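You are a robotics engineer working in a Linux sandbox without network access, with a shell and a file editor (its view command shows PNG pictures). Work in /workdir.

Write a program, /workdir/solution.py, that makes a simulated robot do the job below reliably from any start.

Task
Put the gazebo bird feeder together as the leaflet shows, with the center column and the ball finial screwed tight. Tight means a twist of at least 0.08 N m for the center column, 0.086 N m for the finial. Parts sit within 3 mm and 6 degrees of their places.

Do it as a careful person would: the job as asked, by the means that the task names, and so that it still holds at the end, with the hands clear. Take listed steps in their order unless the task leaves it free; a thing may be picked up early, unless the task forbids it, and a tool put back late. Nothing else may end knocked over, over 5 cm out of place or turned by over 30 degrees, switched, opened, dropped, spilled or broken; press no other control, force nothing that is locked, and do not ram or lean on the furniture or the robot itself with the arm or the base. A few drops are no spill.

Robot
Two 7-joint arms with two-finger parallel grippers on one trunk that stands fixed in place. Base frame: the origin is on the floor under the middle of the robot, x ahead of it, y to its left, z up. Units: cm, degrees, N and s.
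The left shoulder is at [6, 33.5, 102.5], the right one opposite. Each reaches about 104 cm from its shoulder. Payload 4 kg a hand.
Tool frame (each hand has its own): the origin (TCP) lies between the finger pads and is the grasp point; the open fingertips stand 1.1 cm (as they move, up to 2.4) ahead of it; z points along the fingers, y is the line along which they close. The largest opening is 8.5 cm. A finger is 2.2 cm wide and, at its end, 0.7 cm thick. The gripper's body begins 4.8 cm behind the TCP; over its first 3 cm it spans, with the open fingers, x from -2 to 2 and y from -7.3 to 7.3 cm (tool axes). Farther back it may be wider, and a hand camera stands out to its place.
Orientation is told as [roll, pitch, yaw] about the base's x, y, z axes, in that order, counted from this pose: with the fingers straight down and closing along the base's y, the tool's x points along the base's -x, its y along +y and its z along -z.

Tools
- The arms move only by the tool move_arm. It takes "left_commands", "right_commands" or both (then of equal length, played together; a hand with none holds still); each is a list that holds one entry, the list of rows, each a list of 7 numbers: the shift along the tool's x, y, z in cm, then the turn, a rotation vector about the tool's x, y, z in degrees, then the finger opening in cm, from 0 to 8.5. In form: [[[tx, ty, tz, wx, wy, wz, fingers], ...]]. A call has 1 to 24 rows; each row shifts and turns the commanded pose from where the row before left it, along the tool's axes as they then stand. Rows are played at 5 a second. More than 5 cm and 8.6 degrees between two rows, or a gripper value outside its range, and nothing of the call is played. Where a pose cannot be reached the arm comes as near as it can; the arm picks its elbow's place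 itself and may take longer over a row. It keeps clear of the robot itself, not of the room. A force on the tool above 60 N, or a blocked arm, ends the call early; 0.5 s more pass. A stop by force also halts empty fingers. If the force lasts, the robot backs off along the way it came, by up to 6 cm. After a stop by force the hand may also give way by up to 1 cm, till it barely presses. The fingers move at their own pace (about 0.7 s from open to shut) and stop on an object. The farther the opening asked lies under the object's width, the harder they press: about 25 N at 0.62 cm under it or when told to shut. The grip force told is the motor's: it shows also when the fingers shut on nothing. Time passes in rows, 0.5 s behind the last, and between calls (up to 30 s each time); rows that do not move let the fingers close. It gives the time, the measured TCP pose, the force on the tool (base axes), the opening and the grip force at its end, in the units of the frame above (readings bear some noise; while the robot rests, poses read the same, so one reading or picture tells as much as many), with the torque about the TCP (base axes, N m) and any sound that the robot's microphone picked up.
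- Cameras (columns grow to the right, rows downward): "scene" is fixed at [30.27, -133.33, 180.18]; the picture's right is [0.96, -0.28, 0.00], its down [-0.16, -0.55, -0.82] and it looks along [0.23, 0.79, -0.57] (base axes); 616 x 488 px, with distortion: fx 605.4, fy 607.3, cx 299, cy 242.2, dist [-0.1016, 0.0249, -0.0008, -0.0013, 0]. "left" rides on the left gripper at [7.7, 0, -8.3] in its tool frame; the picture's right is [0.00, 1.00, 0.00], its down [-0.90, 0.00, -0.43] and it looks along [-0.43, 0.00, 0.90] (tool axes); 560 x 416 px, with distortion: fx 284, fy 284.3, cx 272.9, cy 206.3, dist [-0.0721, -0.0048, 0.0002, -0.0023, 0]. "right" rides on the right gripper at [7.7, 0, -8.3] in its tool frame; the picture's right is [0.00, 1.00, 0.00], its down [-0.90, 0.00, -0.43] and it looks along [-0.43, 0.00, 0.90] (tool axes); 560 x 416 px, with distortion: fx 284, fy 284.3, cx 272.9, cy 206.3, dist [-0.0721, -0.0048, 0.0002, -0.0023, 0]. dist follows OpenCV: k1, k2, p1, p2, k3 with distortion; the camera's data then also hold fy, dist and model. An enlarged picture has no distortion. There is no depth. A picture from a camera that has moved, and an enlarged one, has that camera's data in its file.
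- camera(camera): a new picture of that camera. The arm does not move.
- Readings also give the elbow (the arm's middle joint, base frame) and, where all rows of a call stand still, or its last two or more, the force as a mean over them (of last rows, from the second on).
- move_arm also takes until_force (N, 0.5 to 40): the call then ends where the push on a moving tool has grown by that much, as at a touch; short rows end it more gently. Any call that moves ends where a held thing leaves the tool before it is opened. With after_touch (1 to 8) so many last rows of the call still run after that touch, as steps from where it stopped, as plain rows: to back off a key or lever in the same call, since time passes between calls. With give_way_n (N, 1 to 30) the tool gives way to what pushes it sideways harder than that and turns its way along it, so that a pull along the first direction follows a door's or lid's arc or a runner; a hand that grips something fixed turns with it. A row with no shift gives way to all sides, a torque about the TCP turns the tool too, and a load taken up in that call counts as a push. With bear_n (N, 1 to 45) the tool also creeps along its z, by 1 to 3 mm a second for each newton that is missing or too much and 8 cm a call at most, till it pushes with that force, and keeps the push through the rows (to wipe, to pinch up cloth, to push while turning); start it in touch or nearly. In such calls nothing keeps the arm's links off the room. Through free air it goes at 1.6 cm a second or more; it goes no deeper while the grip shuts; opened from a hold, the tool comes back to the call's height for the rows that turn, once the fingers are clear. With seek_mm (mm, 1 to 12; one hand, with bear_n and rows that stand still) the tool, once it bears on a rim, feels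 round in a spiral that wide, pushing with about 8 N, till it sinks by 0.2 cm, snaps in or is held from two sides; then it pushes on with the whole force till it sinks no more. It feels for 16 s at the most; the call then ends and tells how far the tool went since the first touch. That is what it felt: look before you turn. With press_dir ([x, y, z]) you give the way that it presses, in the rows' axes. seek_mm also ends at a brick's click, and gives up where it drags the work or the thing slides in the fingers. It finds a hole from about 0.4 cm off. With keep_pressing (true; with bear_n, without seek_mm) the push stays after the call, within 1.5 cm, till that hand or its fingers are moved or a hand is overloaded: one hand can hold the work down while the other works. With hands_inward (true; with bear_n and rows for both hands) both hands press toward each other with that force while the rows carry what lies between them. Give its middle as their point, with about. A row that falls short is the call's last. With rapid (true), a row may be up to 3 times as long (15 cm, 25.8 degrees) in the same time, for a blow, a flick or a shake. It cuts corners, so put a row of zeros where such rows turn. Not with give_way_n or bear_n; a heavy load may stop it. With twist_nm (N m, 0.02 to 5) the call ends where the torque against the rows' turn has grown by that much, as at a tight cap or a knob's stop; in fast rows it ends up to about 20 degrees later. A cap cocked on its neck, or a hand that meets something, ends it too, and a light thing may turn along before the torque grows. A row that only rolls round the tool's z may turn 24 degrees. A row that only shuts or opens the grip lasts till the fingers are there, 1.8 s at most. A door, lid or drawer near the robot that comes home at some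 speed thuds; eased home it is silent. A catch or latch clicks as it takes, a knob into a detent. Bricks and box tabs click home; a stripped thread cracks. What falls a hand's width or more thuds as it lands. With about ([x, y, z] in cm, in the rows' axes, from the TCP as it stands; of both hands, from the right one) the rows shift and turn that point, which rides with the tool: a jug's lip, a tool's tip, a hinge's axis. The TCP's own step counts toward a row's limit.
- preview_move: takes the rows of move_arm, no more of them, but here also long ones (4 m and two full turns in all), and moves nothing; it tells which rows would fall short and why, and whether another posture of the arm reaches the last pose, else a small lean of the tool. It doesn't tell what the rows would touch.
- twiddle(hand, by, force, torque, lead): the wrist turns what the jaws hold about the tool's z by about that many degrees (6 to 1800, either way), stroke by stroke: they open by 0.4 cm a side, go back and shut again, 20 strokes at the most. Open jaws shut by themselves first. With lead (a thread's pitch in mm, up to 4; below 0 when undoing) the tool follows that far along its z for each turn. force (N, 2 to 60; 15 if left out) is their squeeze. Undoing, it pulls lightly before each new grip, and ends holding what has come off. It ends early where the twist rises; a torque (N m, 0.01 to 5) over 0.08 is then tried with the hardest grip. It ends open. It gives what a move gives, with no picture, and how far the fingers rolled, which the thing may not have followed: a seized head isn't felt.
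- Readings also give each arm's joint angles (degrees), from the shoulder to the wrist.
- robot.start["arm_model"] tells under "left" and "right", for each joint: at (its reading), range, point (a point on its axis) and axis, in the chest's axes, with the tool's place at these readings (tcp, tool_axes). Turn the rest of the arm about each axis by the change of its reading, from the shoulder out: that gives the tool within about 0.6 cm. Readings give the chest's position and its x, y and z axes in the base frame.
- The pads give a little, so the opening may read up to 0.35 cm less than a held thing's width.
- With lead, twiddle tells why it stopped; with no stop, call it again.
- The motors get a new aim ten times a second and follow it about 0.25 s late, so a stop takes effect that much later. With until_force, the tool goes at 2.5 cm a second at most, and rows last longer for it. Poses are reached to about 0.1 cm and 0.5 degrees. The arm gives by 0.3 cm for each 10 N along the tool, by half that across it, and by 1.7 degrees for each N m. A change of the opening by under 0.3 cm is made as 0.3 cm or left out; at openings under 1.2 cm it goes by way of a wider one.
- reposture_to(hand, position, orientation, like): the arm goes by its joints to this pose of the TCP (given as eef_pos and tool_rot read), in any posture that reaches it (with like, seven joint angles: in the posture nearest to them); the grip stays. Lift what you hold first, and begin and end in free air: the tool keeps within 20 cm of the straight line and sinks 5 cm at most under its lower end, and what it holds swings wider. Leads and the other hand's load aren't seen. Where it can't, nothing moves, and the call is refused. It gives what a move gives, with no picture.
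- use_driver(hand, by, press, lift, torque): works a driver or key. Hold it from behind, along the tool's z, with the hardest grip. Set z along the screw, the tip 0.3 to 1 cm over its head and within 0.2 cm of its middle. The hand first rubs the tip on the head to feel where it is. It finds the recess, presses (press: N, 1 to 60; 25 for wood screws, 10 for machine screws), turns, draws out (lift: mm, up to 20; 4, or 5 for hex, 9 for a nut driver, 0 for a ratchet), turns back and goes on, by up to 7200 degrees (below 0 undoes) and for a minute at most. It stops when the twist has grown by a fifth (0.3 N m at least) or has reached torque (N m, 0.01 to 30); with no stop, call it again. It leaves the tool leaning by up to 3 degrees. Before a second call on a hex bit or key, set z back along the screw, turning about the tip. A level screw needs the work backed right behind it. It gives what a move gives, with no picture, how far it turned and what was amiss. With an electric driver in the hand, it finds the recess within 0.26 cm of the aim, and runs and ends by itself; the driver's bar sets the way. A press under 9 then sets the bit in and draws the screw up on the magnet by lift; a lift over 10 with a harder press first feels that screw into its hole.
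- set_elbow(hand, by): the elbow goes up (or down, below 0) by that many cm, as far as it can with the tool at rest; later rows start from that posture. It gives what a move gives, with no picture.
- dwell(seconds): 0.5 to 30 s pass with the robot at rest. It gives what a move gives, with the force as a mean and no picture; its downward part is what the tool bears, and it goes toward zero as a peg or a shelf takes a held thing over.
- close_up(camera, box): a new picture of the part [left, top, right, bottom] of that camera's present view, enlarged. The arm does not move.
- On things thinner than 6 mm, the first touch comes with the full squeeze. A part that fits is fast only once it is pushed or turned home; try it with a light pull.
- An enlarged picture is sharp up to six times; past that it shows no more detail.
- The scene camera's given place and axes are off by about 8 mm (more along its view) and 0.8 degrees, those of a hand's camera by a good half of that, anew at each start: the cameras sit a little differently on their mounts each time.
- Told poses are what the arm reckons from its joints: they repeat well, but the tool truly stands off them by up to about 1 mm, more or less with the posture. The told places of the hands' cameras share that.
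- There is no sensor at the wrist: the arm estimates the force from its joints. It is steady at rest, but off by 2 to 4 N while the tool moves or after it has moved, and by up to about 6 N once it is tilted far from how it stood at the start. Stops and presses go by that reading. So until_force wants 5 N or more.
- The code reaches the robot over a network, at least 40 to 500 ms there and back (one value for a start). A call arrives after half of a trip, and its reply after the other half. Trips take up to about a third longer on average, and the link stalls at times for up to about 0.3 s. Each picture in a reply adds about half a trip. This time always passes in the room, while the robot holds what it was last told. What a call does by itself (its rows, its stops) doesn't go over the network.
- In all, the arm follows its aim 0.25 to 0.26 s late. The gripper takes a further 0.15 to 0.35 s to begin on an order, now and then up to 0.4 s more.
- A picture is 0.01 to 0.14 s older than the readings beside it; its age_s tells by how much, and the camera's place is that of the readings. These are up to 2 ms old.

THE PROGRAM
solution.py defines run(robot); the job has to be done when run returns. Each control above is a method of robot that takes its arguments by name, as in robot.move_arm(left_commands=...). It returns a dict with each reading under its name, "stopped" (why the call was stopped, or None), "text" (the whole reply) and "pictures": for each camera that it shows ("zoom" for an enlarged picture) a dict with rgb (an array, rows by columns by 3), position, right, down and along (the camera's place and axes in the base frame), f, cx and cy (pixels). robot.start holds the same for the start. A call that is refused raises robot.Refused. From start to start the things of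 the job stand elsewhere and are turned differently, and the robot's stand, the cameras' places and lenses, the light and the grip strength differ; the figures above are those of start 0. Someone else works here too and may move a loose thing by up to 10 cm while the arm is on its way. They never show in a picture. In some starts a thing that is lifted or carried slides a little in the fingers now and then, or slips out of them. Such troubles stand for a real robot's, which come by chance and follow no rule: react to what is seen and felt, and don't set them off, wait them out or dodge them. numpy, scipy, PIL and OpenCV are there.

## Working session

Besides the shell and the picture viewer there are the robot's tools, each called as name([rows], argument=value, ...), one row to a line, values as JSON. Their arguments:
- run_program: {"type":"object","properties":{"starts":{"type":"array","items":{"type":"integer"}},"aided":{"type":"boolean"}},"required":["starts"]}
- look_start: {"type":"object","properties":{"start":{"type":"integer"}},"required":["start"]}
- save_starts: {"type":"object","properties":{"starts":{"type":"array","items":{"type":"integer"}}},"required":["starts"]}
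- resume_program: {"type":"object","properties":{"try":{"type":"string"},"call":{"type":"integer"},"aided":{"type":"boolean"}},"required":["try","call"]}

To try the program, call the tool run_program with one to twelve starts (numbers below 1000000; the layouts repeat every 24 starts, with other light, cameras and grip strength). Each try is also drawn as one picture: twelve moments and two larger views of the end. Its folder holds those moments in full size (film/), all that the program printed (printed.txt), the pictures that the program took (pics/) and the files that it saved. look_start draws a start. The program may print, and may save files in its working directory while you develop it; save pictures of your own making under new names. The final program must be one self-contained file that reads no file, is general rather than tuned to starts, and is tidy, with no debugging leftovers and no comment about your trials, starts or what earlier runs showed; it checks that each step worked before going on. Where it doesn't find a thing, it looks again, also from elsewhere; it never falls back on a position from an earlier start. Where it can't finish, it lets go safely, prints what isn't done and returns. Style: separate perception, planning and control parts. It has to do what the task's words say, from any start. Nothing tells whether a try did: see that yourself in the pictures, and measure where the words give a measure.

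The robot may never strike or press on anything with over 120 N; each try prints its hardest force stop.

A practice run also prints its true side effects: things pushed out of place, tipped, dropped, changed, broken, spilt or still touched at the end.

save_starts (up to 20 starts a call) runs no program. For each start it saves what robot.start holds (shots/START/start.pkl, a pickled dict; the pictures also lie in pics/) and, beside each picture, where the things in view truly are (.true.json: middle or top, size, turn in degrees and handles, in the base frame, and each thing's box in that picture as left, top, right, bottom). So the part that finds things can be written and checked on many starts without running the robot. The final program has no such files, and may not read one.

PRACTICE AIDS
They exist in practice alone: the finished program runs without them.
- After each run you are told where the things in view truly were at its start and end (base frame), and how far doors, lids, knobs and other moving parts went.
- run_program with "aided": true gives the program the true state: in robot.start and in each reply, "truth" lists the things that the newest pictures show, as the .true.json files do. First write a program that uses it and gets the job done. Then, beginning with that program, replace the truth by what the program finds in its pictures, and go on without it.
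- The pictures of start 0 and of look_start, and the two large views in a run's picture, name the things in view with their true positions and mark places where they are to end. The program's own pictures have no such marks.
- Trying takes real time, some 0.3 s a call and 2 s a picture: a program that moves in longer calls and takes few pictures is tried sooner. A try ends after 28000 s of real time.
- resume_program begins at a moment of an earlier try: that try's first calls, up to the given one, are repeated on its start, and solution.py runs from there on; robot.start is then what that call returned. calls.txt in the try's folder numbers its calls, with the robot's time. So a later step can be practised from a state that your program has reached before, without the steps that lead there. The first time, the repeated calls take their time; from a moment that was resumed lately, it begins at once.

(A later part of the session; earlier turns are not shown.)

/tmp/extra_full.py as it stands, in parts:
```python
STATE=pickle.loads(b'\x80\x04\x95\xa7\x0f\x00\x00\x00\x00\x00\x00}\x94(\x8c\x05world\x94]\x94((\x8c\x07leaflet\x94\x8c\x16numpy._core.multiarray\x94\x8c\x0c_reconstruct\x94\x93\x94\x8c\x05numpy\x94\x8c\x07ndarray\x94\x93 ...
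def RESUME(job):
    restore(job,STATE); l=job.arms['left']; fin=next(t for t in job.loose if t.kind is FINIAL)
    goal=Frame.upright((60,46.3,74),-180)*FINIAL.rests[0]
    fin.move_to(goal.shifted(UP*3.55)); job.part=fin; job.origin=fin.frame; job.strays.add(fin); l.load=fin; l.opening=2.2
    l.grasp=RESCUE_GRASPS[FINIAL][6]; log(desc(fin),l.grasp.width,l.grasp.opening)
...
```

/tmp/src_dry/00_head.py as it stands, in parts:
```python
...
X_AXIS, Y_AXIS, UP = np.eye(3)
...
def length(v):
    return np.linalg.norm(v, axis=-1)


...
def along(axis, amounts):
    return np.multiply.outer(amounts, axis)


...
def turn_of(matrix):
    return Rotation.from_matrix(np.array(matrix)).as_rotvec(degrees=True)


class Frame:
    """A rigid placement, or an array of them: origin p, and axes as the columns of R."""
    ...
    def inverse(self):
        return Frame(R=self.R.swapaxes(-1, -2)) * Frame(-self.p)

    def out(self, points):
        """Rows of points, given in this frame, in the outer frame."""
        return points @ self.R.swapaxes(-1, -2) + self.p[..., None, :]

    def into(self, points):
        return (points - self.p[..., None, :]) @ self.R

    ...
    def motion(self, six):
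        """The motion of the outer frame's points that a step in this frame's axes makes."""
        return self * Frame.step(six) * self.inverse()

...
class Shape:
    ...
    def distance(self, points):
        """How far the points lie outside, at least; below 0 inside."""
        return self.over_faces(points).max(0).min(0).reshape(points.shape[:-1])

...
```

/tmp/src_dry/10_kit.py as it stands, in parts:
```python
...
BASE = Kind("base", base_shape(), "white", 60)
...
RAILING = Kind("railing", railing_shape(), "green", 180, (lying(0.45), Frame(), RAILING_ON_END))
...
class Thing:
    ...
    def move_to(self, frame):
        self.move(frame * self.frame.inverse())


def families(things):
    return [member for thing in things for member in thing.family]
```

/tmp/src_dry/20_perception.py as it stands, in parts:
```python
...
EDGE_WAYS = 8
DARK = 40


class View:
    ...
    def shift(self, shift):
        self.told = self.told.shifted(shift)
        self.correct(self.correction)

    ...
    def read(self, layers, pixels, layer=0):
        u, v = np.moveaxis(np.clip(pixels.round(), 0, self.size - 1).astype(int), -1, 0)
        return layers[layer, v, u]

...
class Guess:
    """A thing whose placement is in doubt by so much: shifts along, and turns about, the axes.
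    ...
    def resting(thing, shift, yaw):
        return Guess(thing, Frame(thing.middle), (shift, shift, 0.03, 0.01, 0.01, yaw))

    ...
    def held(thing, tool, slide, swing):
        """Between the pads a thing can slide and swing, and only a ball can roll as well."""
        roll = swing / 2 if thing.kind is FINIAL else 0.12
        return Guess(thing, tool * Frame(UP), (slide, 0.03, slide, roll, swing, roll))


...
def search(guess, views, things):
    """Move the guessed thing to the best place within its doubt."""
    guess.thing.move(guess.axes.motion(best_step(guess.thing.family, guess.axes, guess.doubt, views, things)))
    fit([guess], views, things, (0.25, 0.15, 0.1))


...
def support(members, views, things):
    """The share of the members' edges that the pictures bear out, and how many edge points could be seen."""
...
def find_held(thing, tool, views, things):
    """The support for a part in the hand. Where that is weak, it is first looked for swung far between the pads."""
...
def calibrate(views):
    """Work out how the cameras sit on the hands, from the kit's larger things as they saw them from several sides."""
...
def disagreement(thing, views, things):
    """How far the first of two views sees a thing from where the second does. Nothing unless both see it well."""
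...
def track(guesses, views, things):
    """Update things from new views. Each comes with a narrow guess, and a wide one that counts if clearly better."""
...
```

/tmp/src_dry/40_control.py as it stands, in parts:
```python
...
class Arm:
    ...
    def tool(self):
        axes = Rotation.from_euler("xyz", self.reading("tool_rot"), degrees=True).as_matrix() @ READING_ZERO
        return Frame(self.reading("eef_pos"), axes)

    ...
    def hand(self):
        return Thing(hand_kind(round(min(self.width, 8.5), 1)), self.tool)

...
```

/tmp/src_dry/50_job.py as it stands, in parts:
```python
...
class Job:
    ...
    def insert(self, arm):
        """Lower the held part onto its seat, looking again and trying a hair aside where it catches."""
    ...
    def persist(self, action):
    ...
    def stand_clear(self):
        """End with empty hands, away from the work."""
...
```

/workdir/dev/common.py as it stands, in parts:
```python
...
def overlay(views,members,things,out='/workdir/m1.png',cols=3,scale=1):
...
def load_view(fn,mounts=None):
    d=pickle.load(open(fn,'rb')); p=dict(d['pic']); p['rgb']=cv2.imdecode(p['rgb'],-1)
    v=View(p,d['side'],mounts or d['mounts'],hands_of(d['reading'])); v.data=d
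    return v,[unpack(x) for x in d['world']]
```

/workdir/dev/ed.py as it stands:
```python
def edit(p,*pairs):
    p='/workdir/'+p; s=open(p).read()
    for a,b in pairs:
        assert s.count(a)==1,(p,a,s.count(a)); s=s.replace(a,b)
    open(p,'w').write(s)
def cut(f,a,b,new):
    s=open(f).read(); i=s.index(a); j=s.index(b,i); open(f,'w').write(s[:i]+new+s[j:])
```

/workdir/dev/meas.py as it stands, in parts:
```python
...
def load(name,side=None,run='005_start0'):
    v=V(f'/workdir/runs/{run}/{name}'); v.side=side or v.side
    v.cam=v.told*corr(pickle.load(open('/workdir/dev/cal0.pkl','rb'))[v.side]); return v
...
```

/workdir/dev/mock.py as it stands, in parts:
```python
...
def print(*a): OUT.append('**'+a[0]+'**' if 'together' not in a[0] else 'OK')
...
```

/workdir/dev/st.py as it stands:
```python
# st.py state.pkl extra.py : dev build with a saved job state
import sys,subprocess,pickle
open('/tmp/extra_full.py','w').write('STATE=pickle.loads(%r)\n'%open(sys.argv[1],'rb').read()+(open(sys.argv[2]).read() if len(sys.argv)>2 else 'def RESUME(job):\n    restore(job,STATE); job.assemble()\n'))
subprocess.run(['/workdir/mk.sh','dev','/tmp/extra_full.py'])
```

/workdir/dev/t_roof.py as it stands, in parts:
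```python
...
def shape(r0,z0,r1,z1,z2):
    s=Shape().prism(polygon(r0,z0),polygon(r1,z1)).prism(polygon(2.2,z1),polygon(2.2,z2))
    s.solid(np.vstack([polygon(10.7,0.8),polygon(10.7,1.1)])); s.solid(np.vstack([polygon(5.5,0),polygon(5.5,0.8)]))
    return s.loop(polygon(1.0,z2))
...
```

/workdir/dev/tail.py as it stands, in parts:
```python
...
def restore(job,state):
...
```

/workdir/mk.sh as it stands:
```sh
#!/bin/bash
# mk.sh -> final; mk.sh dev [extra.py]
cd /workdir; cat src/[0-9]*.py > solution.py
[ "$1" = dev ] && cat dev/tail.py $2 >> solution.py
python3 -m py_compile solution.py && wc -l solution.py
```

```bash
cd /workdir && grep -n "def along" -A4 src/00_head.py && grep -n "def motion" -A6 src/00_head.py && cat > dev/t_slide.py <<'E'
exec(open('/workdir/dev/common.py').read())
C=pickle.load(open('/workdir/dev/corpus.pkl','rb')); part=int(sys.argv[1])
sel=[o for o in C if (int(o[0][:3])>=35 and o[5]<0.78) or (o[7] and o[4]>6)]
print(len(sel))
for run,ns,name,d,r,s,c,first in sel[part::int(sys.argv[2])]:
    vs=[load_view(f'/workdir/runs/{run}/v{n:04d}.pkl') for n in ns]; w=vs[0][1]; views=[v for v,_ in vs]; things=families(w)
    cands=[(length(t.middle-h.frame.p),t,h) for t in w if t.kind.name==name for h in views[0].hands]
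    _,t,h=min(cands,key=lambda x:x[0]); tool=h.frame; base=next(t for t in w if t.kind is BASE)
    if len(views)==2: views[1].shift(disagreement(base,views,things))
    track([(Guess.resting(base, 0.15, 1), Guess.resting(base, 0.8, 12)),(Guess.held(t,tool,.06,.6),Guess.held(t,tool,.5,6))],views,things)
    exp=t.frame; s0,c0=support([t],views,things); F=[]; t0=time.time()
    for z in (-3,-2,-1,1,2,3):
        t.move_to(exp*Frame(UP*z)); search(Guess.held(t,tool,.4,2),views,things); s1,c1=support([t],views,things)
        F.append(((s1-.55)*c1-(s0-.55)*c0,(s1-s0)*c1,s1,c1,(exp.inverse()*t.frame).p[2]))
    far=[f for f in F if abs(f[4])>.4] or [(0,0,0,0,0)]
    print(run,ns[0],name,'%.2f/%d'%(s0,c0),'| gain %.0f %.0f -> %.2f/%d slide %.1f'%max(far),'%.1fs'%(time.time()-t0),flush=True)
E
timeout 570 python3 dev/t_slide.py 0 1 > /tmp/s0.txt; head -1 /tmp/s0.txt; wc -l /tmp/s0.txt; tail -n +2 /tmp/s0.txt | awk -F'gain ' '{print $2+0, $0}' | sort -rn | head -24 | cut -d' ' -f2-
```

```text
54:def along(axis, amounts):
55-    return np.multiply.outer(amounts, axis)
56-
57-
58-def turn(rotvec):
112:    def motion(self, six):
113-        """The motion of the outer frame's points that a step in this frame's axes makes."""
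114-        return self * Frame.step(six) * self.inverse()
115-
116-    @property
117-    def z(self):
118-        return self.R[..., 2]
129
130 /tmp/s0.txt
059_start230 246 seed tube 0.67/141 | gain 37 31 -> 0.84/185 slide -2.5 0.5s
026_start73 70 center column 0.75/165 | gain 27 32 -> 0.98/140 slide -2.7 0.7s
059_start230 269 seed tube 0.21/126 | gain 20 4 -> 0.25/79 slide 3.7 0.5s
055_start186 321 railing 0.67/69 | gain 18 17 -> 0.90/73 slide -2.7 0.4s
059_start230 289 seed tube 0.56/154 | gain 15 15 -> 0.66/146 slide -1.0 0.6s
054_start181 410 railing 0.73/45 | gain 9 8 -> 0.90/49 slide -0.6 0.3s
059_start236 588 post 0.66/73 | gain 7 7 -> 0.76/71 slide 0.5 0.4s
053_start164 363 railing 0.78/95 | gain 7 7 -> 0.85/95 slide 0.5 0.4s
046_start41 182 railing 0.76/110 | gain 7 3 -> 0.79/127 slide -0.8 0.4s
059_start219 592 post 0.76/71 | gain 4 7 -> 0.88/57 slide 2.4 0.4s
055_start189 502 post 0.76/94 | gain 4 4 -> 0.80/94 slide -2.0 0.4s
054_start174 309 railing 0.72/114 | gain 4 2 -> 0.73/128 slide -0.7 0.5s
035_start129 350 railing 0.73/33 | gain 4 4 -> 0.83/36 slide -0.8 0.3s
059_start233 657 railing 0.76/82 | gain 3 5 -> 0.82/73 slide -1.0 0.4s
050_start20 572 post 0.68/74 | gain 3 4 -> 0.74/68 slide 1.0 0.4s
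035_start130 578 post 0.74/70 | gain 3 6 -> 0.84/57 slide 2.4 0.4s
059_start237 605 post 0.78/73 | gain 2 1 -> 0.79/80 slide -0.7 0.4s
055_start191 808 post 0.75/73 | gain 2 1 -> 0.77/77 slide -0.6 0.4s
055_start189 610 post 0.77/74 | gain 2 1 -> 0.78/78 slide -0.6 0.4s
055_start184 335 railing 0.69/112 | gain 2 4 -> 0.74/91 slide 2.2 0.5s
054_start177 387 railing 0.77/71 | gain 2 2 -> 0.80/71 slide -0.6 0.4s
059_start236 592 post 0.64/72 | gain 1 2 -> 0.68/59 slide 2.3 0.4s
055_start187 574 post 0.76/93 | gain 1 3 -> 0.80/84 slide -0.8 0.4s
054_start176 587 post 0.65/115 | gain 1 1 -> 0.66/113 slide -1.7 0.4s
```

```bash
cd /workdir && grep -n "def find_held" -A12 src/20_perception.py && grep -c astray src/*.py; cat /tmp/d1.txt /tmp/d2.txt | cut -c1-140; pgrep -af t_dry
```

```text
389:def find_held(thing, tool, views, things):
390-    """The support for a part in the hand. Where that is weak, it is first looked for swung far between the pads."""
391-    expected, findings = thing.frame, [(9, thing.frame)]
392-    for swing in range(-105, 106, 15) if support([thing], views, things)[0] < 0.5 else ():
393-        thing.move_to((tool * Frame(UP)).motion(np.r_[0, 0, 0, 0, swing, 0]) * expected)
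394-        search(Guess.held(thing, tool, 0.8, 8), views, things)
395-        share, count = support([thing], views, things)
396-        findings.append(((share - 0.55) * count, thing.frame))
397-    thing.move_to(max(findings, key=lambda finding: finding[0])[1])
398-    return support([thing], views, things)[0]
399-
400-
401-def calibrate(views):
src/00_head.py:0
src/10_kit.py:0
src/20_perception.py:0
src/30_planning.py:5
src/40_control.py:0
src/50_job.py:1
0 ok [74.  9. 74.] gap 3.0 aside(rail,up) cost 2.5 g3 4s
1 ok [53. -4. 74.] gap 1.9 cost 2.8 g3 2s
2 ok [75.  7. 74.] gap 2.6 aside(rail,up) cost 2.5 g3 4s
3 ok [ 72. -27.  74.] gap 1.7 cost 4.2 g2 1s
4 ok [ 80. -14.  74.] gap 5.4 aside(rail,up) cost 3.3 g2 10s
5 ok [68. -7. 74.] gap 0.6 aside(rail,up) cost 3.7 g2 8s
6 ok [76.  2. 74.] gap 1.4 aside(rail,up) cost 2.6 g2 5s
7 ok [79. -7. 74.] gap 0.2 aside(rail,up) cost 6.9 g5 21s
8 ok [ 67. -24.  74.] gap 2.5 aside(rail,up) cost 6.4 g5 31s
9 ok [ 66. -10.  74.] gap 2.0 cost 2.7 g2 0s
10 ok [54.  1. 74.] gap 3.8 cost 2.6 g3 1s
11 ok [ 70. -16.  74.] gap 4.3 cost 2.9 g2 1s
railing up {'ok': 12}
0 ok [73.  7. 74.] gap 1.2 aside(rail,lie) aside(rail,up) cost 2.2 g2 50s
1 ok [55. -2. 74.] gap 1.9 aside(rail,lie) aside(rail,lie) cost 2.7 g2 31s
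2 ok [75.  9. 74.] gap 2.6 aside(rail,lie) aside(rail,up) cost 2.2 g2 50s
3 ok [ 68. -10.  74.] gap 1.9 aside(rail,lie) cost 3.3 g3 26s
4 ok [ 83. -14.  74.] gap 3.8 aside(rail,up) cost 2.8 g2 23s
5 ok [67. -5. 74.] gap 0.1 aside(rail,lie) aside(rail,up) cost 3.7 g2 45s
6 ok [76.  5. 74.] gap 0.6 aside(rail,lie) aside(rail,up) cost 2.6 g2 50s
7 ok [ 70. -17.  74.] gap 0.3 aside(rail,up) cost 6.7 g5 23s
8 ok [ 68. -22.  74.] gap 0.6 aside(rail,up) aside(rail,up) cost 6.4 g5 36s
9 ok [68. -9. 74.] gap 1.2 aside(rail,lie) cost 3.2 g2 20s
10 ok [56.  0. 74.] gap 1.9 aside(rail,up) cost 2.4 g2 16s
11 ok [ 68. -17.  74.] gap 2.8 aside(rail,lie) cost 3.2 g3 21s
12 ok [55.  2. 74.] gap 0.1 aside(rail,up) cost 3.0 g2 23s
13 ok [76. -4. 74.] gap 1.7 aside(rail,lie) aside(rail,up) cost 2.3 g2 47s
railing lie {'ok': 14}
0 ok [67. 21. 74.] gap 1.2 cost 0.8 g4 3s
1 ok [50. 24. 74.] gap 3.3 cost 0.8 g4 2s
2 ok [72. 17. 74.] gap 4.5 cost 0.5 g2 2s
3 ok [62. -8. 74.] gap 2.7 cost 0.4 g2 1s
4 ok [82. 10. 74.] gap 4.1 cost 3.0 g42 1s
5 ok [58. 15. 74.] gap 2.1 cost 1.4 g4 2s
6 ok [60. 11. 74.] gap 0.3 cost 2.2 g2 4s
7 ok [74.  1. 74.] gap 1.8 cost 2.4 g4 1s
post up {'ok': 8}
0 ok [65. 17. 75.] gap 1.2 aside(post,lie) cost 4.9 g43 12s
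1 ok [63. 17. 75.] gap 2.3 aside(post,lie) cost 2.0 g43 19s
2 ok [71. 22. 75.] gap 1.1 aside(post,lie) cost 2.0 g43 13s
3 ok [ 61. -12.  75.] gap 1.2 cost 3.9 g43 1s
4 ok [64. 15. 75.] gap 1.2 aside(post,up) cost 2.4 g2 21s
5 ok [74.  2. 75.] gap 1.2 aside(post,lie) cost 3.1 g43 12s
6 ok [59. 43. 75.] gap 1.4 aside(post,lie) cost 3.0 g43 14s
7 ok [75.  6. 75.] gap 1.1 aside(post,lie) aside(post,up) cost 0.4 g4 35s
8 ok [68. 29. 75.] gap 0.3 aside(post,up) cost 1.6 g6 8s
9 ok [55.  9. 75.] gap 0.9 aside(post,up) cost 2.2 g4 7s
post lie {'ok': 10}
0 ok [ 74. -18.  74.] gap 8.9 cost 0.8 g4 1s
1 ok [67. 49. 74.] gap 4.9 cost 0.5 g2 1s
2 ok [79. 11. 74.] gap 4.8 cost 1.1 g6 2s
3 ok [ 62. -49.  74.] gap 6.2 cost 0.8 g4 1s
4 ok [83. 24. 74.] gap 5.9 cost 1.2 g4 1s
5 ok [66. 16. 74.] gap 0.9 cost 1.4 g5 1s
6 ok [ 79. -23.  74.] gap 12.4 cost 0.7 g4 1s
7 ok [66.  9. 74.] gap 2.2 cost 0.8 g4 1s
8 ok [ 58. -11.  74.] gap 0.6 cost 1.7 g5 3s
9 ok [ 69. -21.  74.] gap 1.9 cost 0.8 g2 1s
finial up {'ok': 10}
0 ok [ 73. -20.  76.] gap 5.2 cost 4.8 g22 2s
1 ok [68. 48. 76.] gap 2.8 cost 1.4 g16 1s
2 ok [79. 13. 76.] gap 5.7 aside(fini,lie) cost 2.7 g18 68s
3 ok [ 62. -50.  76.] gap 6.5 cost 1.4 g18 1s
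4 ok [85. 24. 76.] gap 4.7 cost 2.2 g19 4s
5 ok [65. 15. 76.] gap 1.0 cost 3.9 g18 2s
6 ok [ 79. -25.  76.] gap 12.8 cost 3.4 g17 2s
7 ok [65.  9. 76.] gap 1.6 aside(fini,lie) cost 1.7 g19 13s
8 ok [ 59. -12.  76.] gap 0.8 rake cost 4.6 g15 10s
9 ok [ 71. -21.  76.] gap 1.5 aside(fini,lie) cost 1.7 g16 11s
finial lie {'ok': 10}
0 ok [ 86. -19.  74.] gap 3.9 cost 1.3 g3 1s
1 ok [82. 24. 74.] gap 2.3 cost 1.5 g3 1s
2 ok [81. -9. 74.] gap 10.2 cost 1.1 g3 1s
3 ok [ 70. -18.  74.] gap 2.1 cost 1.2 g3 1s
4 ok [75.  9. 74.] gap 0.9 cost 1.2 g3 1s
5 ok [70. -5. 74.] gap 0.1 cost 0.9 g3 1s
6 ok [88. 25. 74.] gap 1.0 cost 1.1 g3 1s
7 ok [ 73. -14.  74.] gap 1.2 cost 0.9 g3 1s
8 ok [82. -7. 74.] gap 5.5 cost 1.3 g3 1s
9 ok [80. -8. 74.] gap 6.5 cost 1.1 g3 1s
seed tube up {'ok': 10}
```

```bash
cd /workdir && python3 - <<'E'
import sys; sys.path.insert(0,'dev')
from ed import cut
cut('/workdir/src/20_perception.py','def find_held(','def calibrate(','''def find_held(thing, tool, views, things):
    """The support for a part in the hand. Where that is weak, it is first looked for swung far, and then slid far."""

    def try_out(frames, slide, swing, least_merit):
        findings = [(least_merit, thing.frame)]
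        for frame in frames:
            thing.move_to(frame)
            search(Guess.held(thing, tool, slide, swing), views, things)
            agreeing, seen = support([thing], views, things)
            findings.append(((agreeing - 0.55) * seen, thing.frame))
        thing.move_to(max(findings, key=lambda finding: finding[0])[1])
        return support([thing], views, things)

    share, count = support([thing], views, things)
    if share < 0.5:
        swings = (tool * Frame(UP)).motion(along(np.r_[0, 0, 0, Y_AXIS], np.arange(-105, 106, 15)))
        share, count = try_out(swings * thing.frame, 0.8, 8, 9)
    if share < 0.8:
        slides = Frame(along(UP, (-3, -2, -1, 1, 2, 3)))
        share, count = try_out(thing.frame * slides, 0.4, 2, max(share - 0.55, 0) * count + 12)
    return share


''')
E
cat > dev/t_slide2.py <<'E'
exec(open('/workdir/dev/common.py').read())
ims=[]
for run,ns,name in (('059_start230',(246,247),'seed tube'),('026_start73',(70,71),'center column'),('055_start186',(321,322),'railing'),('059_start230',(289,290),'seed tube'),('059_start230',(269,270),'seed tube'),('025_start72',(630,631),'post')):
    vs=[load_view(f'/workdir/runs/{run}/v{n:04d}.pkl') for n in ns]; w=vs[0][1]; views=[v for v,_ in vs]; things=families(w)
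    _,t,h=min([(length(t.middle-h.frame.p),t,h) for t in w if t.kind.name==name for h in views[0].hands],key=lambda x:x[0]); tool=h.frame; base=next(t for t in w if t.kind is BASE)
    views[1].shift(disagreement(base,views,things))
    track([(Guess.resting(base, 0.15, 1), Guess.resting(base, 0.8, 12)),(Guess.held(t,tool,.06,.6),Guess.held(t,tool,.5,6))],views,things)
    exp=t.frame; s0=support([t],views,things); s=find_held(t,tool,views,things); d=exp.inverse()*t.frame
    print(run,ns,name,'%.2f/%d'%s0,'%.2f'%s,d.p,turn_of(d.R).round(1),'tcp in part',(t.frame.inverse()*tool).p)
    overlay(views,[t],things,out='/tmp/o.png'); im=Image.open('/tmp/o.png'); ims.append(im.resize((im.width*2//3,im.height*2//3)))
W=max(m.width for m in ims);H=max(m.height for m in ims)
o=Image.new('RGB',(W*2,H*3))
for i,m in enumerate(ims): o.paste(m,((i%2)*W,(i//2)*H))
o.save('/workdir/m1.png')
E
python3 dev/t_slide2.py; python3 dev/t_held.py >/dev/null 2>&1; python3 dev/t_slide2.py >/dev/null; python3 - <<'E'
import subprocess
print(subprocess.run('cd /workdir; sed "s/^overlay.*//" dev/t_held.py | python3 -',shell=True,capture_output=True,text=True).stdout)
E
```

```text
059_start230 (246, 247) seed tube 0.67/140 0.88 [-0.06  0.17 -2.49] [ 1.2  0.6 -0. ] tcp in part [-0.22  0.27 10.65]
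026_start73 (70, 71) center column 0.75/165 0.90 [ 0.03  0.05 -2.73] [ 0.1 -0.1  0.1] tcp in part [-0.57 -0.34 20.81]
055_start186 (321, 322) railing 0.67/69 0.91 [ 0.68 -0.01 -2.75] [0.  1.  0.2] tcp in part [1.38 0.01 8.26]
059_start230 (289, 290) seed tube 0.55/154 0.70 [-0.1   0.14 -0.43] [-1.6 -0.6 -0.1] tcp in part [-0.59  1.01  9.82]
059_start230 (269, 270) seed tube 0.21/126 0.88 [-3.28  5.52  1.15] [45.1 26.2 -0.2] tcp in part [-0.74  1.4   9.08]
025_start72 (630, 631) post 0.53/127 0.54 [ 0.  0. -0.] [-0. -0. -0.] tcp in part [0.   1.34 9.33]
before [59.96 46.28 79.34] [ 0.    1.   -0.07] (np.float64(0.11363636363636363), 88)
after [59.93 47.73 75.49] [0.01 0.53 0.85] 0.7647058823529411 (np.float64(0.7647058823529411), 85) 0.5357344703983244 1.8218233585357666
before [60.03 46.34 78.74] [ 0.    1.   -0.07] (np.float64(0.25274725274725274), 91)
after [59.92 47.44 75.18] [0.03 0.63 0.78] 0.8275862068965517 (np.float64(0.8275862068965517), 87) 0.051326062087611035 1.2418241500854492
```

View /workdir/m1.png

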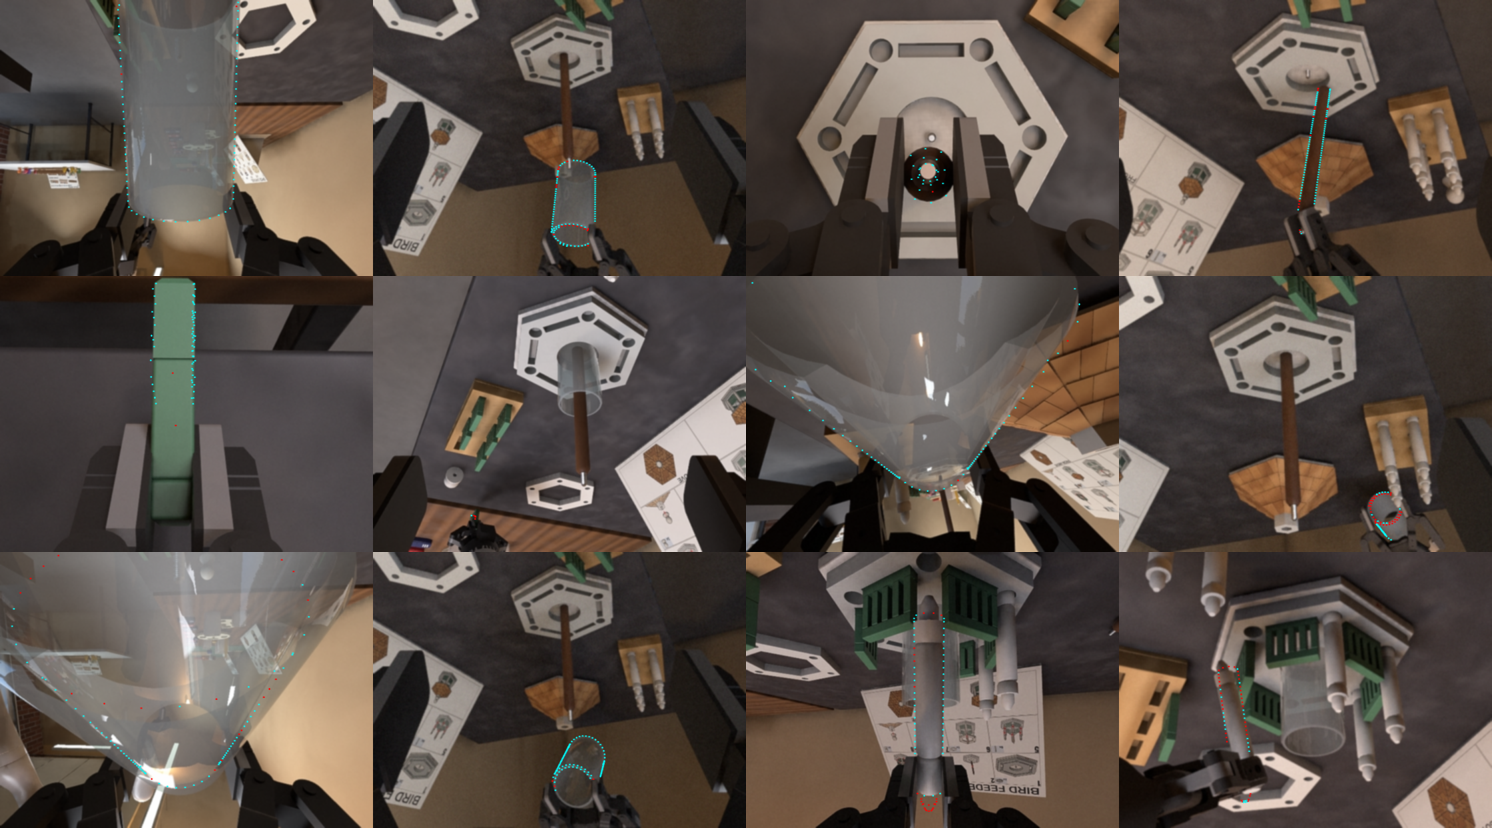

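```bash
cd /workdir && python3 - <<'E'
import sys; sys.path.insert(0,'dev')
from ed import edit
edit('src/20_perception.py',
('''            findings.append(((agreeing - 0.55) * seen, thing.frame))
''','''            if thing.kind.shape.distance(thing.frame.into(tool.out(BETWEEN_PADS))).min() < 0.3:
                findings.append(((agreeing - 0.55) * seen, thing.frame))
'''),
('DARK = 40\n','DARK = 40\nBETWEEN_PADS = np.array(list(itertools.product((-0.8, 0, 0.8), (0,), (-1, 0, 1, 1.9))))\n'))
E
python3 dev/t_slide2.py; sed "s/^overlay.*//" dev/t_held.py | python3 -; python3 dev/t_219c.py 2>&1 | tail -12 | cut -c1-200; cat /tmp/d2.txt | tail -n +12 | cut -c1-140
```

```text
059_start230 (246, 247) seed tube 0.67/140 0.88 [-0.06  0.17 -2.49] [ 1.2  0.6 -0. ] tcp in part [-0.22  0.27 10.65]
026_start73 (70, 71) center column 0.75/165 0.90 [ 0.03  0.05 -2.73] [ 0.1 -0.1  0.1] tcp in part [-0.57 -0.34 20.81]
055_start186 (321, 322) railing 0.67/69 0.90 [ 0.47 -0.01 -1.25] [0.  0.9 0.1] tcp in part [ 1.63 -0.    6.76]
059_start230 (289, 290) seed tube 0.55/154 0.70 [-0.1   0.14 -0.43] [-1.6 -0.6 -0.1] tcp in part [-0.59  1.01  9.82]
059_start230 (269, 270) seed tube 0.21/126 0.88 [-3.28  5.52  1.15] [45.1 26.2 -0.2] tcp in part [-0.74  1.4   9.08]
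025_start72 (630, 631) post 0.53/127 0.54 [ 0.  0. -0.] [-0. -0. -0.] tcp in part [0.   1.34 9.33]
before [59.96 46.28 79.34] [ 0.    1.   -0.07] (np.float64(0.11363636363636363), 88)
after [59.93 47.73 75.49] [0.01 0.53 0.85] 0.7647058823529411 (np.float64(0.7647058823529411), 85) 0.5357344703983244 1.5187406539916992
before [60.03 46.34 78.74] [ 0.    1.   -0.07] (np.float64(0.25274725274725274), 91)
after [59.92 47.44 75.18] [0.03 0.63 0.78] 0.8275862068965517 (np.float64(0.8275862068965517), 87) 0.051326062087611035 1.125145673751831
   910 base [61.61 -0.09 74.04] 0.84 post [55.23 -3.43 77.41] [0. 0. 1.] ['0.78/60', '0.71/68']
     -106:-17 -100:-8 -73:-0 -53:-7 -47:-5 -22:-7 -22:-3 0:-12 1:28 8:13 42:-20 38:-29 68:-17 72:-26 113:-14
3 {'left': array([-0.18, -0.05,  0.09, -0.38,  0.49,  0.13]), 'right': array([ 0.27,  0.51,  0.35,  0.02, -0.23,  0.82])}
   900 base [61.7  -0.14 74.04] 0.86 post [55.31 -3.47 82.5 ] [0. 0. 1.] ['0.79/62', '0.72/68']
   904 base [61.45  0.01 74.02] 0.64 post [55.31 -3.55 77.34] [0.01 0.01 1.  ] ['0.83/59', '0.28/69']
   910 base [61.65 -0.11 74.02] 0.87 post [55.25 -3.45 77.39] [0. 0. 1.] ['0.78/59', '0.72/68']
     -107:-9 -106:-10 -62:-7 -56:-7 -48:-8 -30:-10 -22:2 0:-6 0:-8 38:-19 27:-16 52:-22 66:-12 73:-12 111:-19
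4 {'left': array([-0.18, -0.05,  0.08, -0.38,  0.49,  0.13]), 'right': array([ 0.27,  0.52,  0.34,  0.02, -0.23,  0.82])}
   900 base [61.69 -0.13 74.03] 0.85 post [55.31 -3.47 82.5 ] [0. 0. 1.] ['0.79/62', '0.69/68']
   904 base [61.46  0.01 74.02] 0.64 post [55.3  -3.55 77.35] [0.01 0.01 1.  ] ['0.85/59', '0.26/69']
   910 base [61.66 -0.11 74.03] 0.87 post [55.25 -3.45 77.39] [0. 0. 1.] ['0.78/60', '0.72/68']
     -106:-16 -90:-5 -80:-5 -56:-5 -46:-10 -38:-2 -23:-2 0:-8 1:-3 8:-19 31:-23 37:-23 68:-23 73:-19 107:-19
0 ok [ 86. -18.  84.] gap 3.9 aside(seed,lie) cost 3.6 g32 14s
1 ok [82. 24. 84.] gap 2.2 aside(seed,lie) cost 2.4 g33 15s
2 ok [81. -9. 84.] gap 10.1 aside(seed,lie) cost 2.7 g3 20s
3 ok [ 70. -18.  84.] gap 2.1 aside(seed,lie) cost 2.1 g21 18s
4 ok [75.  9. 84.] gap 0.8 aside(seed,lie) cost 1.8 g21 15s
5 ok [70. -6. 84.] gap 0.2 aside(seed,lie) cost 2.6 g32 14s
seed tube down {'ok': 6}
0 ok [ 84. -23.  77.] gap 2.6 aside(seed,lie) cost 3.6 g32 41s
1 ok [79.  8. 77.] gap 2.7 aside(seed,lie) cost 2.4 g33 13s
2 ok [80. -4. 77.] gap 6.9 cost 3.2 g31 2s
3 ok [ 69. -23.  77.] gap 1.1 cost 2.6 g32 2s
4 ok [74.  6. 77.] gap 0.5 aside(seed,up) cost 0.9 g3 23s
5 ok [77. -6. 77.] gap 2.7 cost 3.3 g31 3s
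6 ok [92. 28. 77.] gap 1.2 cost 5.0 g31 4s
7 ok [80. -5. 77.] gap 4.8 cost 2.2 g31 2s
8 ok [84. -3. 77.] gap 5.7 cost 2.2 g3 2s
9 ok [84. -7. 77.] gap 3.3 cost 2.1 g21 2s
seed tube lie {'ok': 10}
0 ok [ 83. -28.  74.] gap 2.6 cost 1.8 g16 1s
1 ok [ 85. -23.  74.] gap 5.2 cost 1.8 g2 1s
2 ok [ 81. -17.  74.] gap 2.9 cost 1.1 g2 1s
3 ok [ 74. -43.  74.] gap 1.6 cost 1.1 g14 1s
4 ok [ 71. -19.  74.] gap 0.8 cost 1.4 g14 1s
5 ok [ 65. -37.  74.] gap 3.6 cost 1.1 g3 1s
6 ok [84. -5. 74.] gap 2.1 cost 2.6 g14 1s
7 ok [ 73. -21.  74.] gap 1.4 cost 0.8 g2 1s
8 ok [ 85. -25.  74.] gap 1.2 cost 1.9 g4 1s
9 ok [ 79. -18.  74.] gap 3.4 cost 1.3 g4 1s
10 ok [ 80. -18.  74.] gap 1.5 cost 2.1 g2 2s
11 ok [ 67. -29.  74.] gap 1.5 cost 1.3 g14 1s
12 ok [79. -3. 74.] gap 1.8 cost 1.5 g4 2s
13 ok [ 75. -31.  74.] gap 3.2 cost 0.9 g2 1s
eave ring up {'ok': 14}
0 LOST [ 83. -28.  75.] gap 2.6 None 3s
1 LOST [ 85. -23.  75.] gap 5.3 None 5s
2 LOST [ 81. -17.  75.] gap 2.9 None 4s
3 LOST [ 74. -43.  75.] gap 1.6 None 7s
4 LOST [ 71. -19.  75.] gap 0.8 None 3s
5 LOST [ 65. -37.  75.] gap 3.6 None 3s
eave ring down {'LOST': 6}
0 ok [84. 26. 74.] gap 2.5 cost 1.3 g4 1s
1 ok [78. 42. 74.] gap 0.3 cost 0.8 g4 1s
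2 ok [85. 41. 74.] gap 1.7 cost 1.3 g4 1s
3 ok [78. 18. 74.] gap 3.1 cost 2.0 g6 2s
4 ok [75. 40. 74.] gap 2.1 cost 0.8 g6 1s
5 ok [79. 41. 74.] gap 4.8 cost 1.0 g10 1s
6 ok [92. 43. 74.] gap 5.8 cost 2.5 g13 1s
7 ok [81.  5. 74.] gap 0.2 cost 1.2 g10 1s
8 ok [87. 31. 74.] gap 3.3 cost 1.5 g10 1s
9 ok [79. 19. 74.] gap 1.8 cost 1.3 g8 1s
10 ok [78. 24. 74.] gap 2.8 cost 1.6 g8 1s
11 ok [80. 35. 74.] gap 3.9 cost 0.9 g10 1s
12 ok [80. 41. 74.] gap 3.1 cost 1.1 g4 1s
13 ok [77. 25. 74.] gap 0.5 cost 1.7 g4 1s
roof up {'ok': 14}
0 ok [59. 16. 75.] gap 1.1 aside(cent,up) cost 0.4 g4 8s
1 ok [67. 25. 75.] gap 0.9 aside(cent,up) cost 0.2 g2 9s
2 ok [66. 45. 75.] gap 0.3 cost 3.1 g67 4s
3 ok [60. 53. 75.] gap 1.1 cost 2.5 g24 1s
4 ok [97. 15. 75.] gap 0.6 cost 3.2 g43 2s
```

```bash
cd /workdir && grep -H "fallen eave\|fallen roof\|fallen seed" runs/*/log.txt | cut -c1-150 | tail -40; ls dev/falls | head -40; cat dev/t_fall.py | head -30
```

```text
runs/026_start76/log.txt:  fallen eave ring [ 63.   -15.86  76.39] yaw 35.1 lean [-0.4 -0.7] tilt 1 sup 0.93 ERR [ 0.09  0.03 -0.11] yaw 0.1 truetilt 
runs/026_start76/log.txt:  fallen eave ring [ 62.98 -15.87  76.35] yaw 35.1 lean [-0.5 -0.7] tilt 1 sup 0.96 ERR [ 0.08  0.03 -0.15] yaw 0.1 truetilt 
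runs/026_start76/log.txt:  fallen roof [74.53 14.99 74.66] yaw -15.3 lean [1.7 7.9] tilt 8 sup 0.78 ERR [-0.03  0.04  0.01] yaw -0.3 truetilt 9 | call
runs/026_start76/log.txt:  fallen roof [74.63 14.95 74.64] yaw -15.4 lean [1.7 8.1] tilt 8 sup 0.88 ERR [ 0.07  0.02 -0.  ] yaw -0.4 truetilt 9 | call
runs/026_start78/log.txt:  fallen seed tube [74.32  8.99 79.31] yaw 160.1 lean [-19.5 -53.9] tilt 90 sup 0.64 ERR [-0.21 -0.12 -0.1 ] yaw 0.0 truetilt
runs/026_start78/log.txt:  fallen seed tube [74.32  8.99 79.28] yaw 160.2 lean [-19.4 -53.9] tilt 90 sup 0.80 ERR [-0.21 -0.13 -0.13] yaw 0.0 truetilt
runs/026_start80/log.txt:  fallen seed tube [70.12 -5.98 76.7 ] yaw 28.3 lean [ 27.2 -50.4] tilt 90 sup 0.64 ERR [-0.   -0.   -0.09] yaw 0.0 truetilt 
runs/026_start80/log.txt:  fallen seed tube [70.16 -5.94 76.67] yaw 28.1 lean [ 27.  -50.6] tilt 90 sup 0.80 ERR [ 0.02  0.02 -0.13] yaw 0.0 truetilt 
runs/035_start120/log.txt:  fallen seed tube [64.61 14.32 76.74] yaw -33.5 lean [-31.6 -47.8] tilt 90 sup 0.64 ERR [ 0.06 -0.08 -0.06] yaw 0.0 truetil
runs/035_start120/log.txt:  fallen seed tube [64.63 14.33 76.77] yaw -33.1 lean [-31.3 -48. ] tilt 90 sup 0.74 ERR [ 0.11 -0.09 -0.03] yaw 0.0 truetil
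runs/035_start120/log.txt:  fallen eave ring [ 76.54 -27.55  74.05] yaw 34.8 lean [-0.  0.] tilt 0 sup 0.91 ERR [ 0.14 -0.05  0.05] yaw -0.2 truetilt 
runs/035_start120/log.txt:  fallen eave ring [ 76.49 -27.55  74.02] yaw 34.8 lean [-0.  0.] tilt 0 sup 0.96 ERR [ 0.09 -0.05  0.02] yaw -0.2 truetilt 
runs/039_start76/log.txt:  fallen roof [74.55 14.99 74.64] yaw 44.4 lean [1.7 7.8] tilt 8 sup 0.73 ERR [-0.01  0.03 -0.01] yaw -0.6 truetilt 9 | call 
runs/039_start76/log.txt:  fallen roof [74.63 14.96 74.65] yaw 44.3 lean [1.7 8.1] tilt 8 sup 0.86 ERR [ 0.07  0.02 -0.  ] yaw -0.7 truetilt 9 | call 
runs/045_start40/log.txt:  fallen eave ring [ 69.89 -10.3   74.01] yaw 27.9 lean [0. 0.] tilt 0 sup 0.85 ERR [ 0.09 -0.    0.01] yaw -0.1 truetilt 0 |
runs/045_start40/log.txt:  fallen eave ring [ 69.9  -10.28  73.99] yaw 27.9 lean [-0.  0.] tilt 0 sup 0.93 ERR [ 0.1   0.02 -0.01] yaw -0.1 truetilt 0
runs/045_start41/log.txt:  fallen seed tube [88.78  0.28 76.77] yaw -3.7 lean [ -3.7 -57.2] tilt 90 sup 0.50 ERR [ 0.16  0.09 -0.03] yaw 0.0 truetilt 
runs/045_start41/log.txt:  fallen seed tube [88.71  0.15 76.73] yaw -4.2 lean [ -4.2 -57.1] tilt 90 sup 0.79 ERR [ 0.05 -0.03 -0.07] yaw 0.0 truetilt 
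runs/046_start41/log.txt:  fallen eave ring [ 76.77 -25.71  73.99] yaw 39.6 lean [-0.  0.] tilt 0 sup 0.88 ERR [ 0.17  0.09 -0.01] yaw 0.6 truetilt 0 
runs/046_start41/log.txt:  fallen eave ring [ 76.64 -25.78  73.95] yaw 39.5 lean [0. 0.] tilt 0 sup 0.93 ERR [ 0.04  0.02 -0.05] yaw 0.5 truetilt 0 | 
runs/047_start37/log.txt:  fallen seed tube [ 66.63 -38.86  76.79] yaw 37.7 lean [ 35.  -45.3] tilt 90 sup 0.55 ERR [ 0.07 -0.25  0.1 ] yaw 0.0 trueti
runs/047_start37/log.txt:  fallen seed tube [ 72.31 -46.29  76.72] yaw -143.5 lean [-34.1  46.1] tilt 90 sup 0.81 ERR [-0.05 -0.03  0.02] yaw 0.0 true
runs/047_start37/log.txt:  fallen seed tube [ 77.03 -52.34  76.79] yaw -142.3 lean [-35.   45.3] tilt 90 sup 0.54 ERR [ 0.09 -0.14  0.09] yaw 0.0 true
runs/047_start37/log.txt:  fallen seed tube [ 76.88 -52.25  76.7 ] yaw -143.2 lean [-34.3  45.9] tilt 90 sup 0.86 ERR [ 0.01 -0.01 -0.01] yaw 0.0 true
runs/047_start37/log.txt:  fallen seed tube [ 83.   -47.94  76.78] yaw -140.1 lean [-35.8  44.7] tilt 89 sup 0.47 ERR [ 0.1  -0.29  0.12] yaw 0.0 true
runs/047_start37/log.txt:  fallen seed tube [ 82.72 -47.78  76.77] yaw -142.6 lean [-34.7  45.6] tilt 90 sup 0.85 ERR [-0.09 -0.06  0.04] yaw 0.0 true
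runs/053_start171/log.txt:  fallen seed tube [73.56 -1.51 76.73] yaw 163.5 lean [16.3 54.9] tilt 90 sup 0.67  | call 288
runs/053_start171/log.txt:  fallen seed tube [73.69 -1.57 76.74] yaw 164.6 lean [15.2 55.2] tilt 90 sup 0.80  | call 328
runs/053_start171/log.txt:  fallen eave ring [ 69.33 -39.18  74.04] yaw 40.7 lean [0. 0.] tilt 0 sup 0.80  | call 845
runs/053_start171/log.txt:  fallen eave ring [ 69.24 -39.24  73.97] yaw 40.6 lean [0. 0.] tilt 0 sup 0.92  | call 876
runs/054_start177/log.txt:  fallen roof [68.55 31.99 73.98] yaw 9.9 lean [-0. -0.] tilt 0 sup 0.79  | call 712
runs/054_start177/log.txt:  fallen roof [68.55 32.   73.96] yaw 9.8 lean [-0. -0.] tilt 0 sup 0.86  | call 743
runs/055_start182/log.txt:  fallen eave ring [ 75.09 -10.95  74.65] yaw 124.5 lean [ 3.4 -2.6] tilt 4 sup 0.88  | call 651
runs/055_start182/log.txt:  fallen eave ring [ 75.05 -10.95  74.63] yaw 4.6 lean [ 3.4 -2.5] tilt 4 sup 0.93  | call 687
runs/059_start233/log.txt:  fallen seed tube [ 64.33 -19.04  76.78] yaw 168.3 lean [11.6 56.1] tilt 90 sup 0.56  | call 253
runs/059_start233/log.txt:  fallen seed tube [ 64.28 -18.95  76.76] yaw 169.4 lean [10.5 56.3] tilt 90 sup 0.75  | call 295
runs/059_start233/log.txt:  fallen seed tube [65.87 42.01 74.  ] yaw -2.9 lean [-0. -0.] tilt 0 sup 0.81  | call 391
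runs/059_start233/log.txt:  fallen seed tube [66.11 41.88 73.97] yaw -0.0 lean [-0.  0.] tilt 0 sup 0.81  | call 427
runs/059_start237/log.txt:  fallen roof [82.   40.48 74.01] yaw 23.4 lean [-0. -0.] tilt 0 sup 0.79  | call 723
runs/059_start237/log.txt:  fallen roof [82.01 40.44 74.02] yaw 23.3 lean [-0. -0.] tilt 0 sup 0.90  | call 741
fall_025_0.pkl
fall_025_1.pkl
fall_025_10.pkl
fall_025_11.pkl
fall_025_12.pkl
fall_025_13.pkl
fall_025_14.pkl
fall_025_16.pkl
fall_025_17.pkl
fall_025_18.pkl
fall_025_19.pkl
fall_025_2.pkl
fall_025_20.pkl
fall_025_21.pkl
fall_025_22.pkl
fall_025_23.pkl
fall_025_24.pkl
fall_025_25.pkl
fall_025_26.pkl
fall_025_27.pkl
fall_025_28.pkl
fall_025_29.pkl
fall_025_3.pkl
fall_025_30.pkl
fall_025_31.pkl
fall_025_32.pkl
fall_025_33.pkl
fall_025_34.pkl
fall_025_35.pkl
fall_025_36.pkl
fall_025_37.pkl
fall_025_38.pkl
fall_025_39.pkl
fall_025_4.pkl
fall_025_40.pkl
fall_025_41.pkl
fall_025_43.pkl
fall_025_5.pkl
fall_025_6.pkl
fall_025_8.pkl
exec(open('/workdir/dev/common.py').read())
import json
from multiprocessing import Pool
B=sys.argv[1]; D=json.load(open('/workdir/dev/drops_%s.json'%B))
def case(i):
    d=D[i]; run='/workdir/runs/'+d['run']; s=pickle.load(open(f"{run}/s{d['rec']:04d}.pkl",'rb'))
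    loose=[unpack(x) for x in s['world']]; part=families(loose)[s['part']]; loose.remove(part)
    views=[load_view(f'{run}/v{n:04d}.pkl',s['mounts'])[0] for n in d['views'][:int(os.environ.get('NV',6))]]
    return d,s,loose,part,views
def one(i):
    try: d,s,loose,part,views=case(i)
    except Exception as e: return f'{i} skip'
    t0=time.time(); things=families(loose)
    for t in loose: confirm(t,views,things)
    start=part.frame; base=next(t for t in things if t.kind is BASE); share=find_fallen(part,start,[Frame(*s['origin']),base.frame*STEPS[s['steps'][0]].seat],views,things)
    m=part.frame.p+part.frame.z*part.kind.shape.corners[:,2].max()/2
    c=[x for v in views for x in v.data['truth'] or [] if x['name']==TRUE.get(part.kind.name)]; e=''
    if c: x=min(c,key=lambda x:length(x['centre']-m)); e=f"err {length(m-x['centre']):.2f} tt {x['tilt']}"
    pickle.dump((np.array(part.frame.p),np.array(part.frame.R)),open(f'/tmp/fall_{B}_{i}.pkl','wb'))
    n=[support([part],[v],things)[1] for v in views]; ims=[]
    for k in np.argsort(n)[::-1][:2]:
        v=views[k]; overlay([v],[part],things,f'/tmp/o{i}.png',scale=1); u=v.project(m)[0].ravel(); r=max(70,np.ptp(v.project(part.skin)[0],axis=0).max()*.6)
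        ims.append(np.array(Image.open(f'/tmp/o{i}.png').crop((u[0]-r,u[1]-r,u[0]+r,u[1]+r)).resize((200,200),Image.BICUBIC)))
    im=np.hstack(ims); cv2.putText(im,str(i),(3,15),0,.5,(255,255,0),2); Image.fromarray(im).save(f'/tmp/fall_{i}.png')
    return f"{i} {part.kind.name[:4]} {m.round(1) if not e else ''} tilt {arccos(part.frame.z[2]):.0f} sup {share:.2f}/{sum(n)} like {likeness(part.kind,part.frame[None],start,[v.without(things) for v in views],things,.1)[0]:.2f} {e}"
if __name__=='__main__':
    ids=[int(a) for a in sys.argv[2:]] or [i for i,d in enumerate(D) if len(d['views'])>=6]
    with Pool(min(4,os.cpu_count())) as p:
        for r in p.imap(one,ids): print(r,flush=True)
```

```bash
cd /workdir && cat /tmp/d2.txt | tail -10 | cut -c1-120; pkill -f t_dry; pkill -f dry_all; cat > /tmp/x230.py <<'E'
def RESUME(job):
    restore(job,STATE); job.strays={t for t in job.loose if t.kind is RAILING}
    for _ in range(2): job.persist(job.fit_part)
    job.stand_clear()
E
python3 dev/st.py runs/059_start230/s0723.pkl /tmp/x230.py; sed -n 720,726p runs/059_start230/calls.txt | cut -c1-100
```

```text
10 ok [78. 24. 74.] gap 2.8 cost 1.6 g8 1s
11 ok [80. 35. 74.] gap 3.9 cost 0.9 g10 1s
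12 ok [80. 41. 74.] gap 3.1 cost 1.1 g4 1s
13 ok [77. 25. 74.] gap 0.5 cost 1.7 g4 1s
roof up {'ok': 14}
0 ok [59. 16. 75.] gap 1.1 aside(cent,up) cost 0.4 g4 8s
1 ok [67. 25. 75.] gap 0.9 aside(cent,up) cost 0.2 g2 9s
2 ok [66. 45. 75.] gap 0.3 cost 3.1 g67 4s
3 ok [60. 53. 75.] gap 1.1 cost 2.5 g24 1s
4 ok [97. 15. 75.] gap 0.6 cost 3.2 g43 2s
2340 solution.py
720 1676.9 s move_arm
721 1679.4 s move_arm
722 1679.8 s close_up
723 1680.3 s close_up
724 1689.9 s move_arm
725 1692.3 s move_arm
726 1694.6 s move_arm
```

resume_program(try="059_start230", call=723)

```text
start 230: the program ran to its end; ended at 1848 s after 77 calls; force stops 0; side effects: none; picture: runs/060_start230/film.png
truly, at the start (base frame, cm): feeder base middle [71.5, 4.0, 75.3], turned -90.0 degrees; gazebo post middle [53.6, 29.4, 80.0], turned -98.0 degrees; gazebo post middle [52.9, 25.0, 80.0], turned -98.0 degrees; gazebo post middle [52.3, 20.6, 80.0], turned -98.0 degrees; shingle roof middle [78.2, 35.7, 78.7], turned -105.0 degrees; gazebo post middle [57.7, 28.7, 80.0], turned -98.0 degrees; gazebo post middle [57.1, 24.4, 80.0], turned -98.0 degrees; gazebo post middle [56.5, 20.0, 80.0], turned -98.0 degrees; eave ring middle [78.4, -20.7, 74.7], turned 133.0 degrees; seed tube middle [86.1, 4.8, 78.8], turned -162.0 degrees; gazebo railing middle [52.9, -12.3, 77.3], turned -83.0 degrees; gazebo railing middle [53.7, -18.4, 77.3], turned -83.0 degrees; gazebo railing middle [54.4, -24.6, 77.3], turned -83.0 degrees; gazebo railing middle [57.3, -11.7, 77.3], turned -83.0 degrees; gazebo railing middle [58.0, -17.9, 77.3], turned -83.0 degrees; gazebo railing middle [58.8, -24.1, 77.3], turned -83.0 degrees
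truly, at the end (base frame, cm): feeder base middle [61.7, 1.7, 75.3], turned -30.0 degrees; gazebo post middle [67.9, 5.3, 80.6], turned -72.0 degrees; gazebo post middle [52.9, 25.0, 80.0], turned -98.0 degrees; gazebo post middle [52.3, 20.6, 80.0], turned -98.0 degrees; shingle roof middle [78.2, 35.7, 78.7], turned -105.0 degrees; gazebo post middle [57.7, 28.7, 80.0], turned -98.0 degrees; gazebo post middle [57.1, 24.4, 80.0], turned -98.0 degrees; gazebo post middle [56.5, 20.0, 80.0], turned -98.0 degrees; eave ring middle [78.4, -20.7, 74.7], turned 133.0 degrees; seed tube middle [61.7, 1.7, 80.0], turned -156.0 degrees; gazebo railing middle [67.9, 1.7, 77.9], turned 91.0 degrees; gazebo railing middle [58.5, 7.1, 77.9], turned 31.0 degrees; gazebo railing middle [58.6, -3.7, 77.9], turned -29.0 degrees; gazebo railing middle [64.8, -3.8, 77.9], turned 31.0 degrees; gazebo railing middle [55.5, 1.6, 77.9], turned -90.0 degrees; gazebo railing middle [64.8, 7.1, 77.9], turned 151.0 degrees
```

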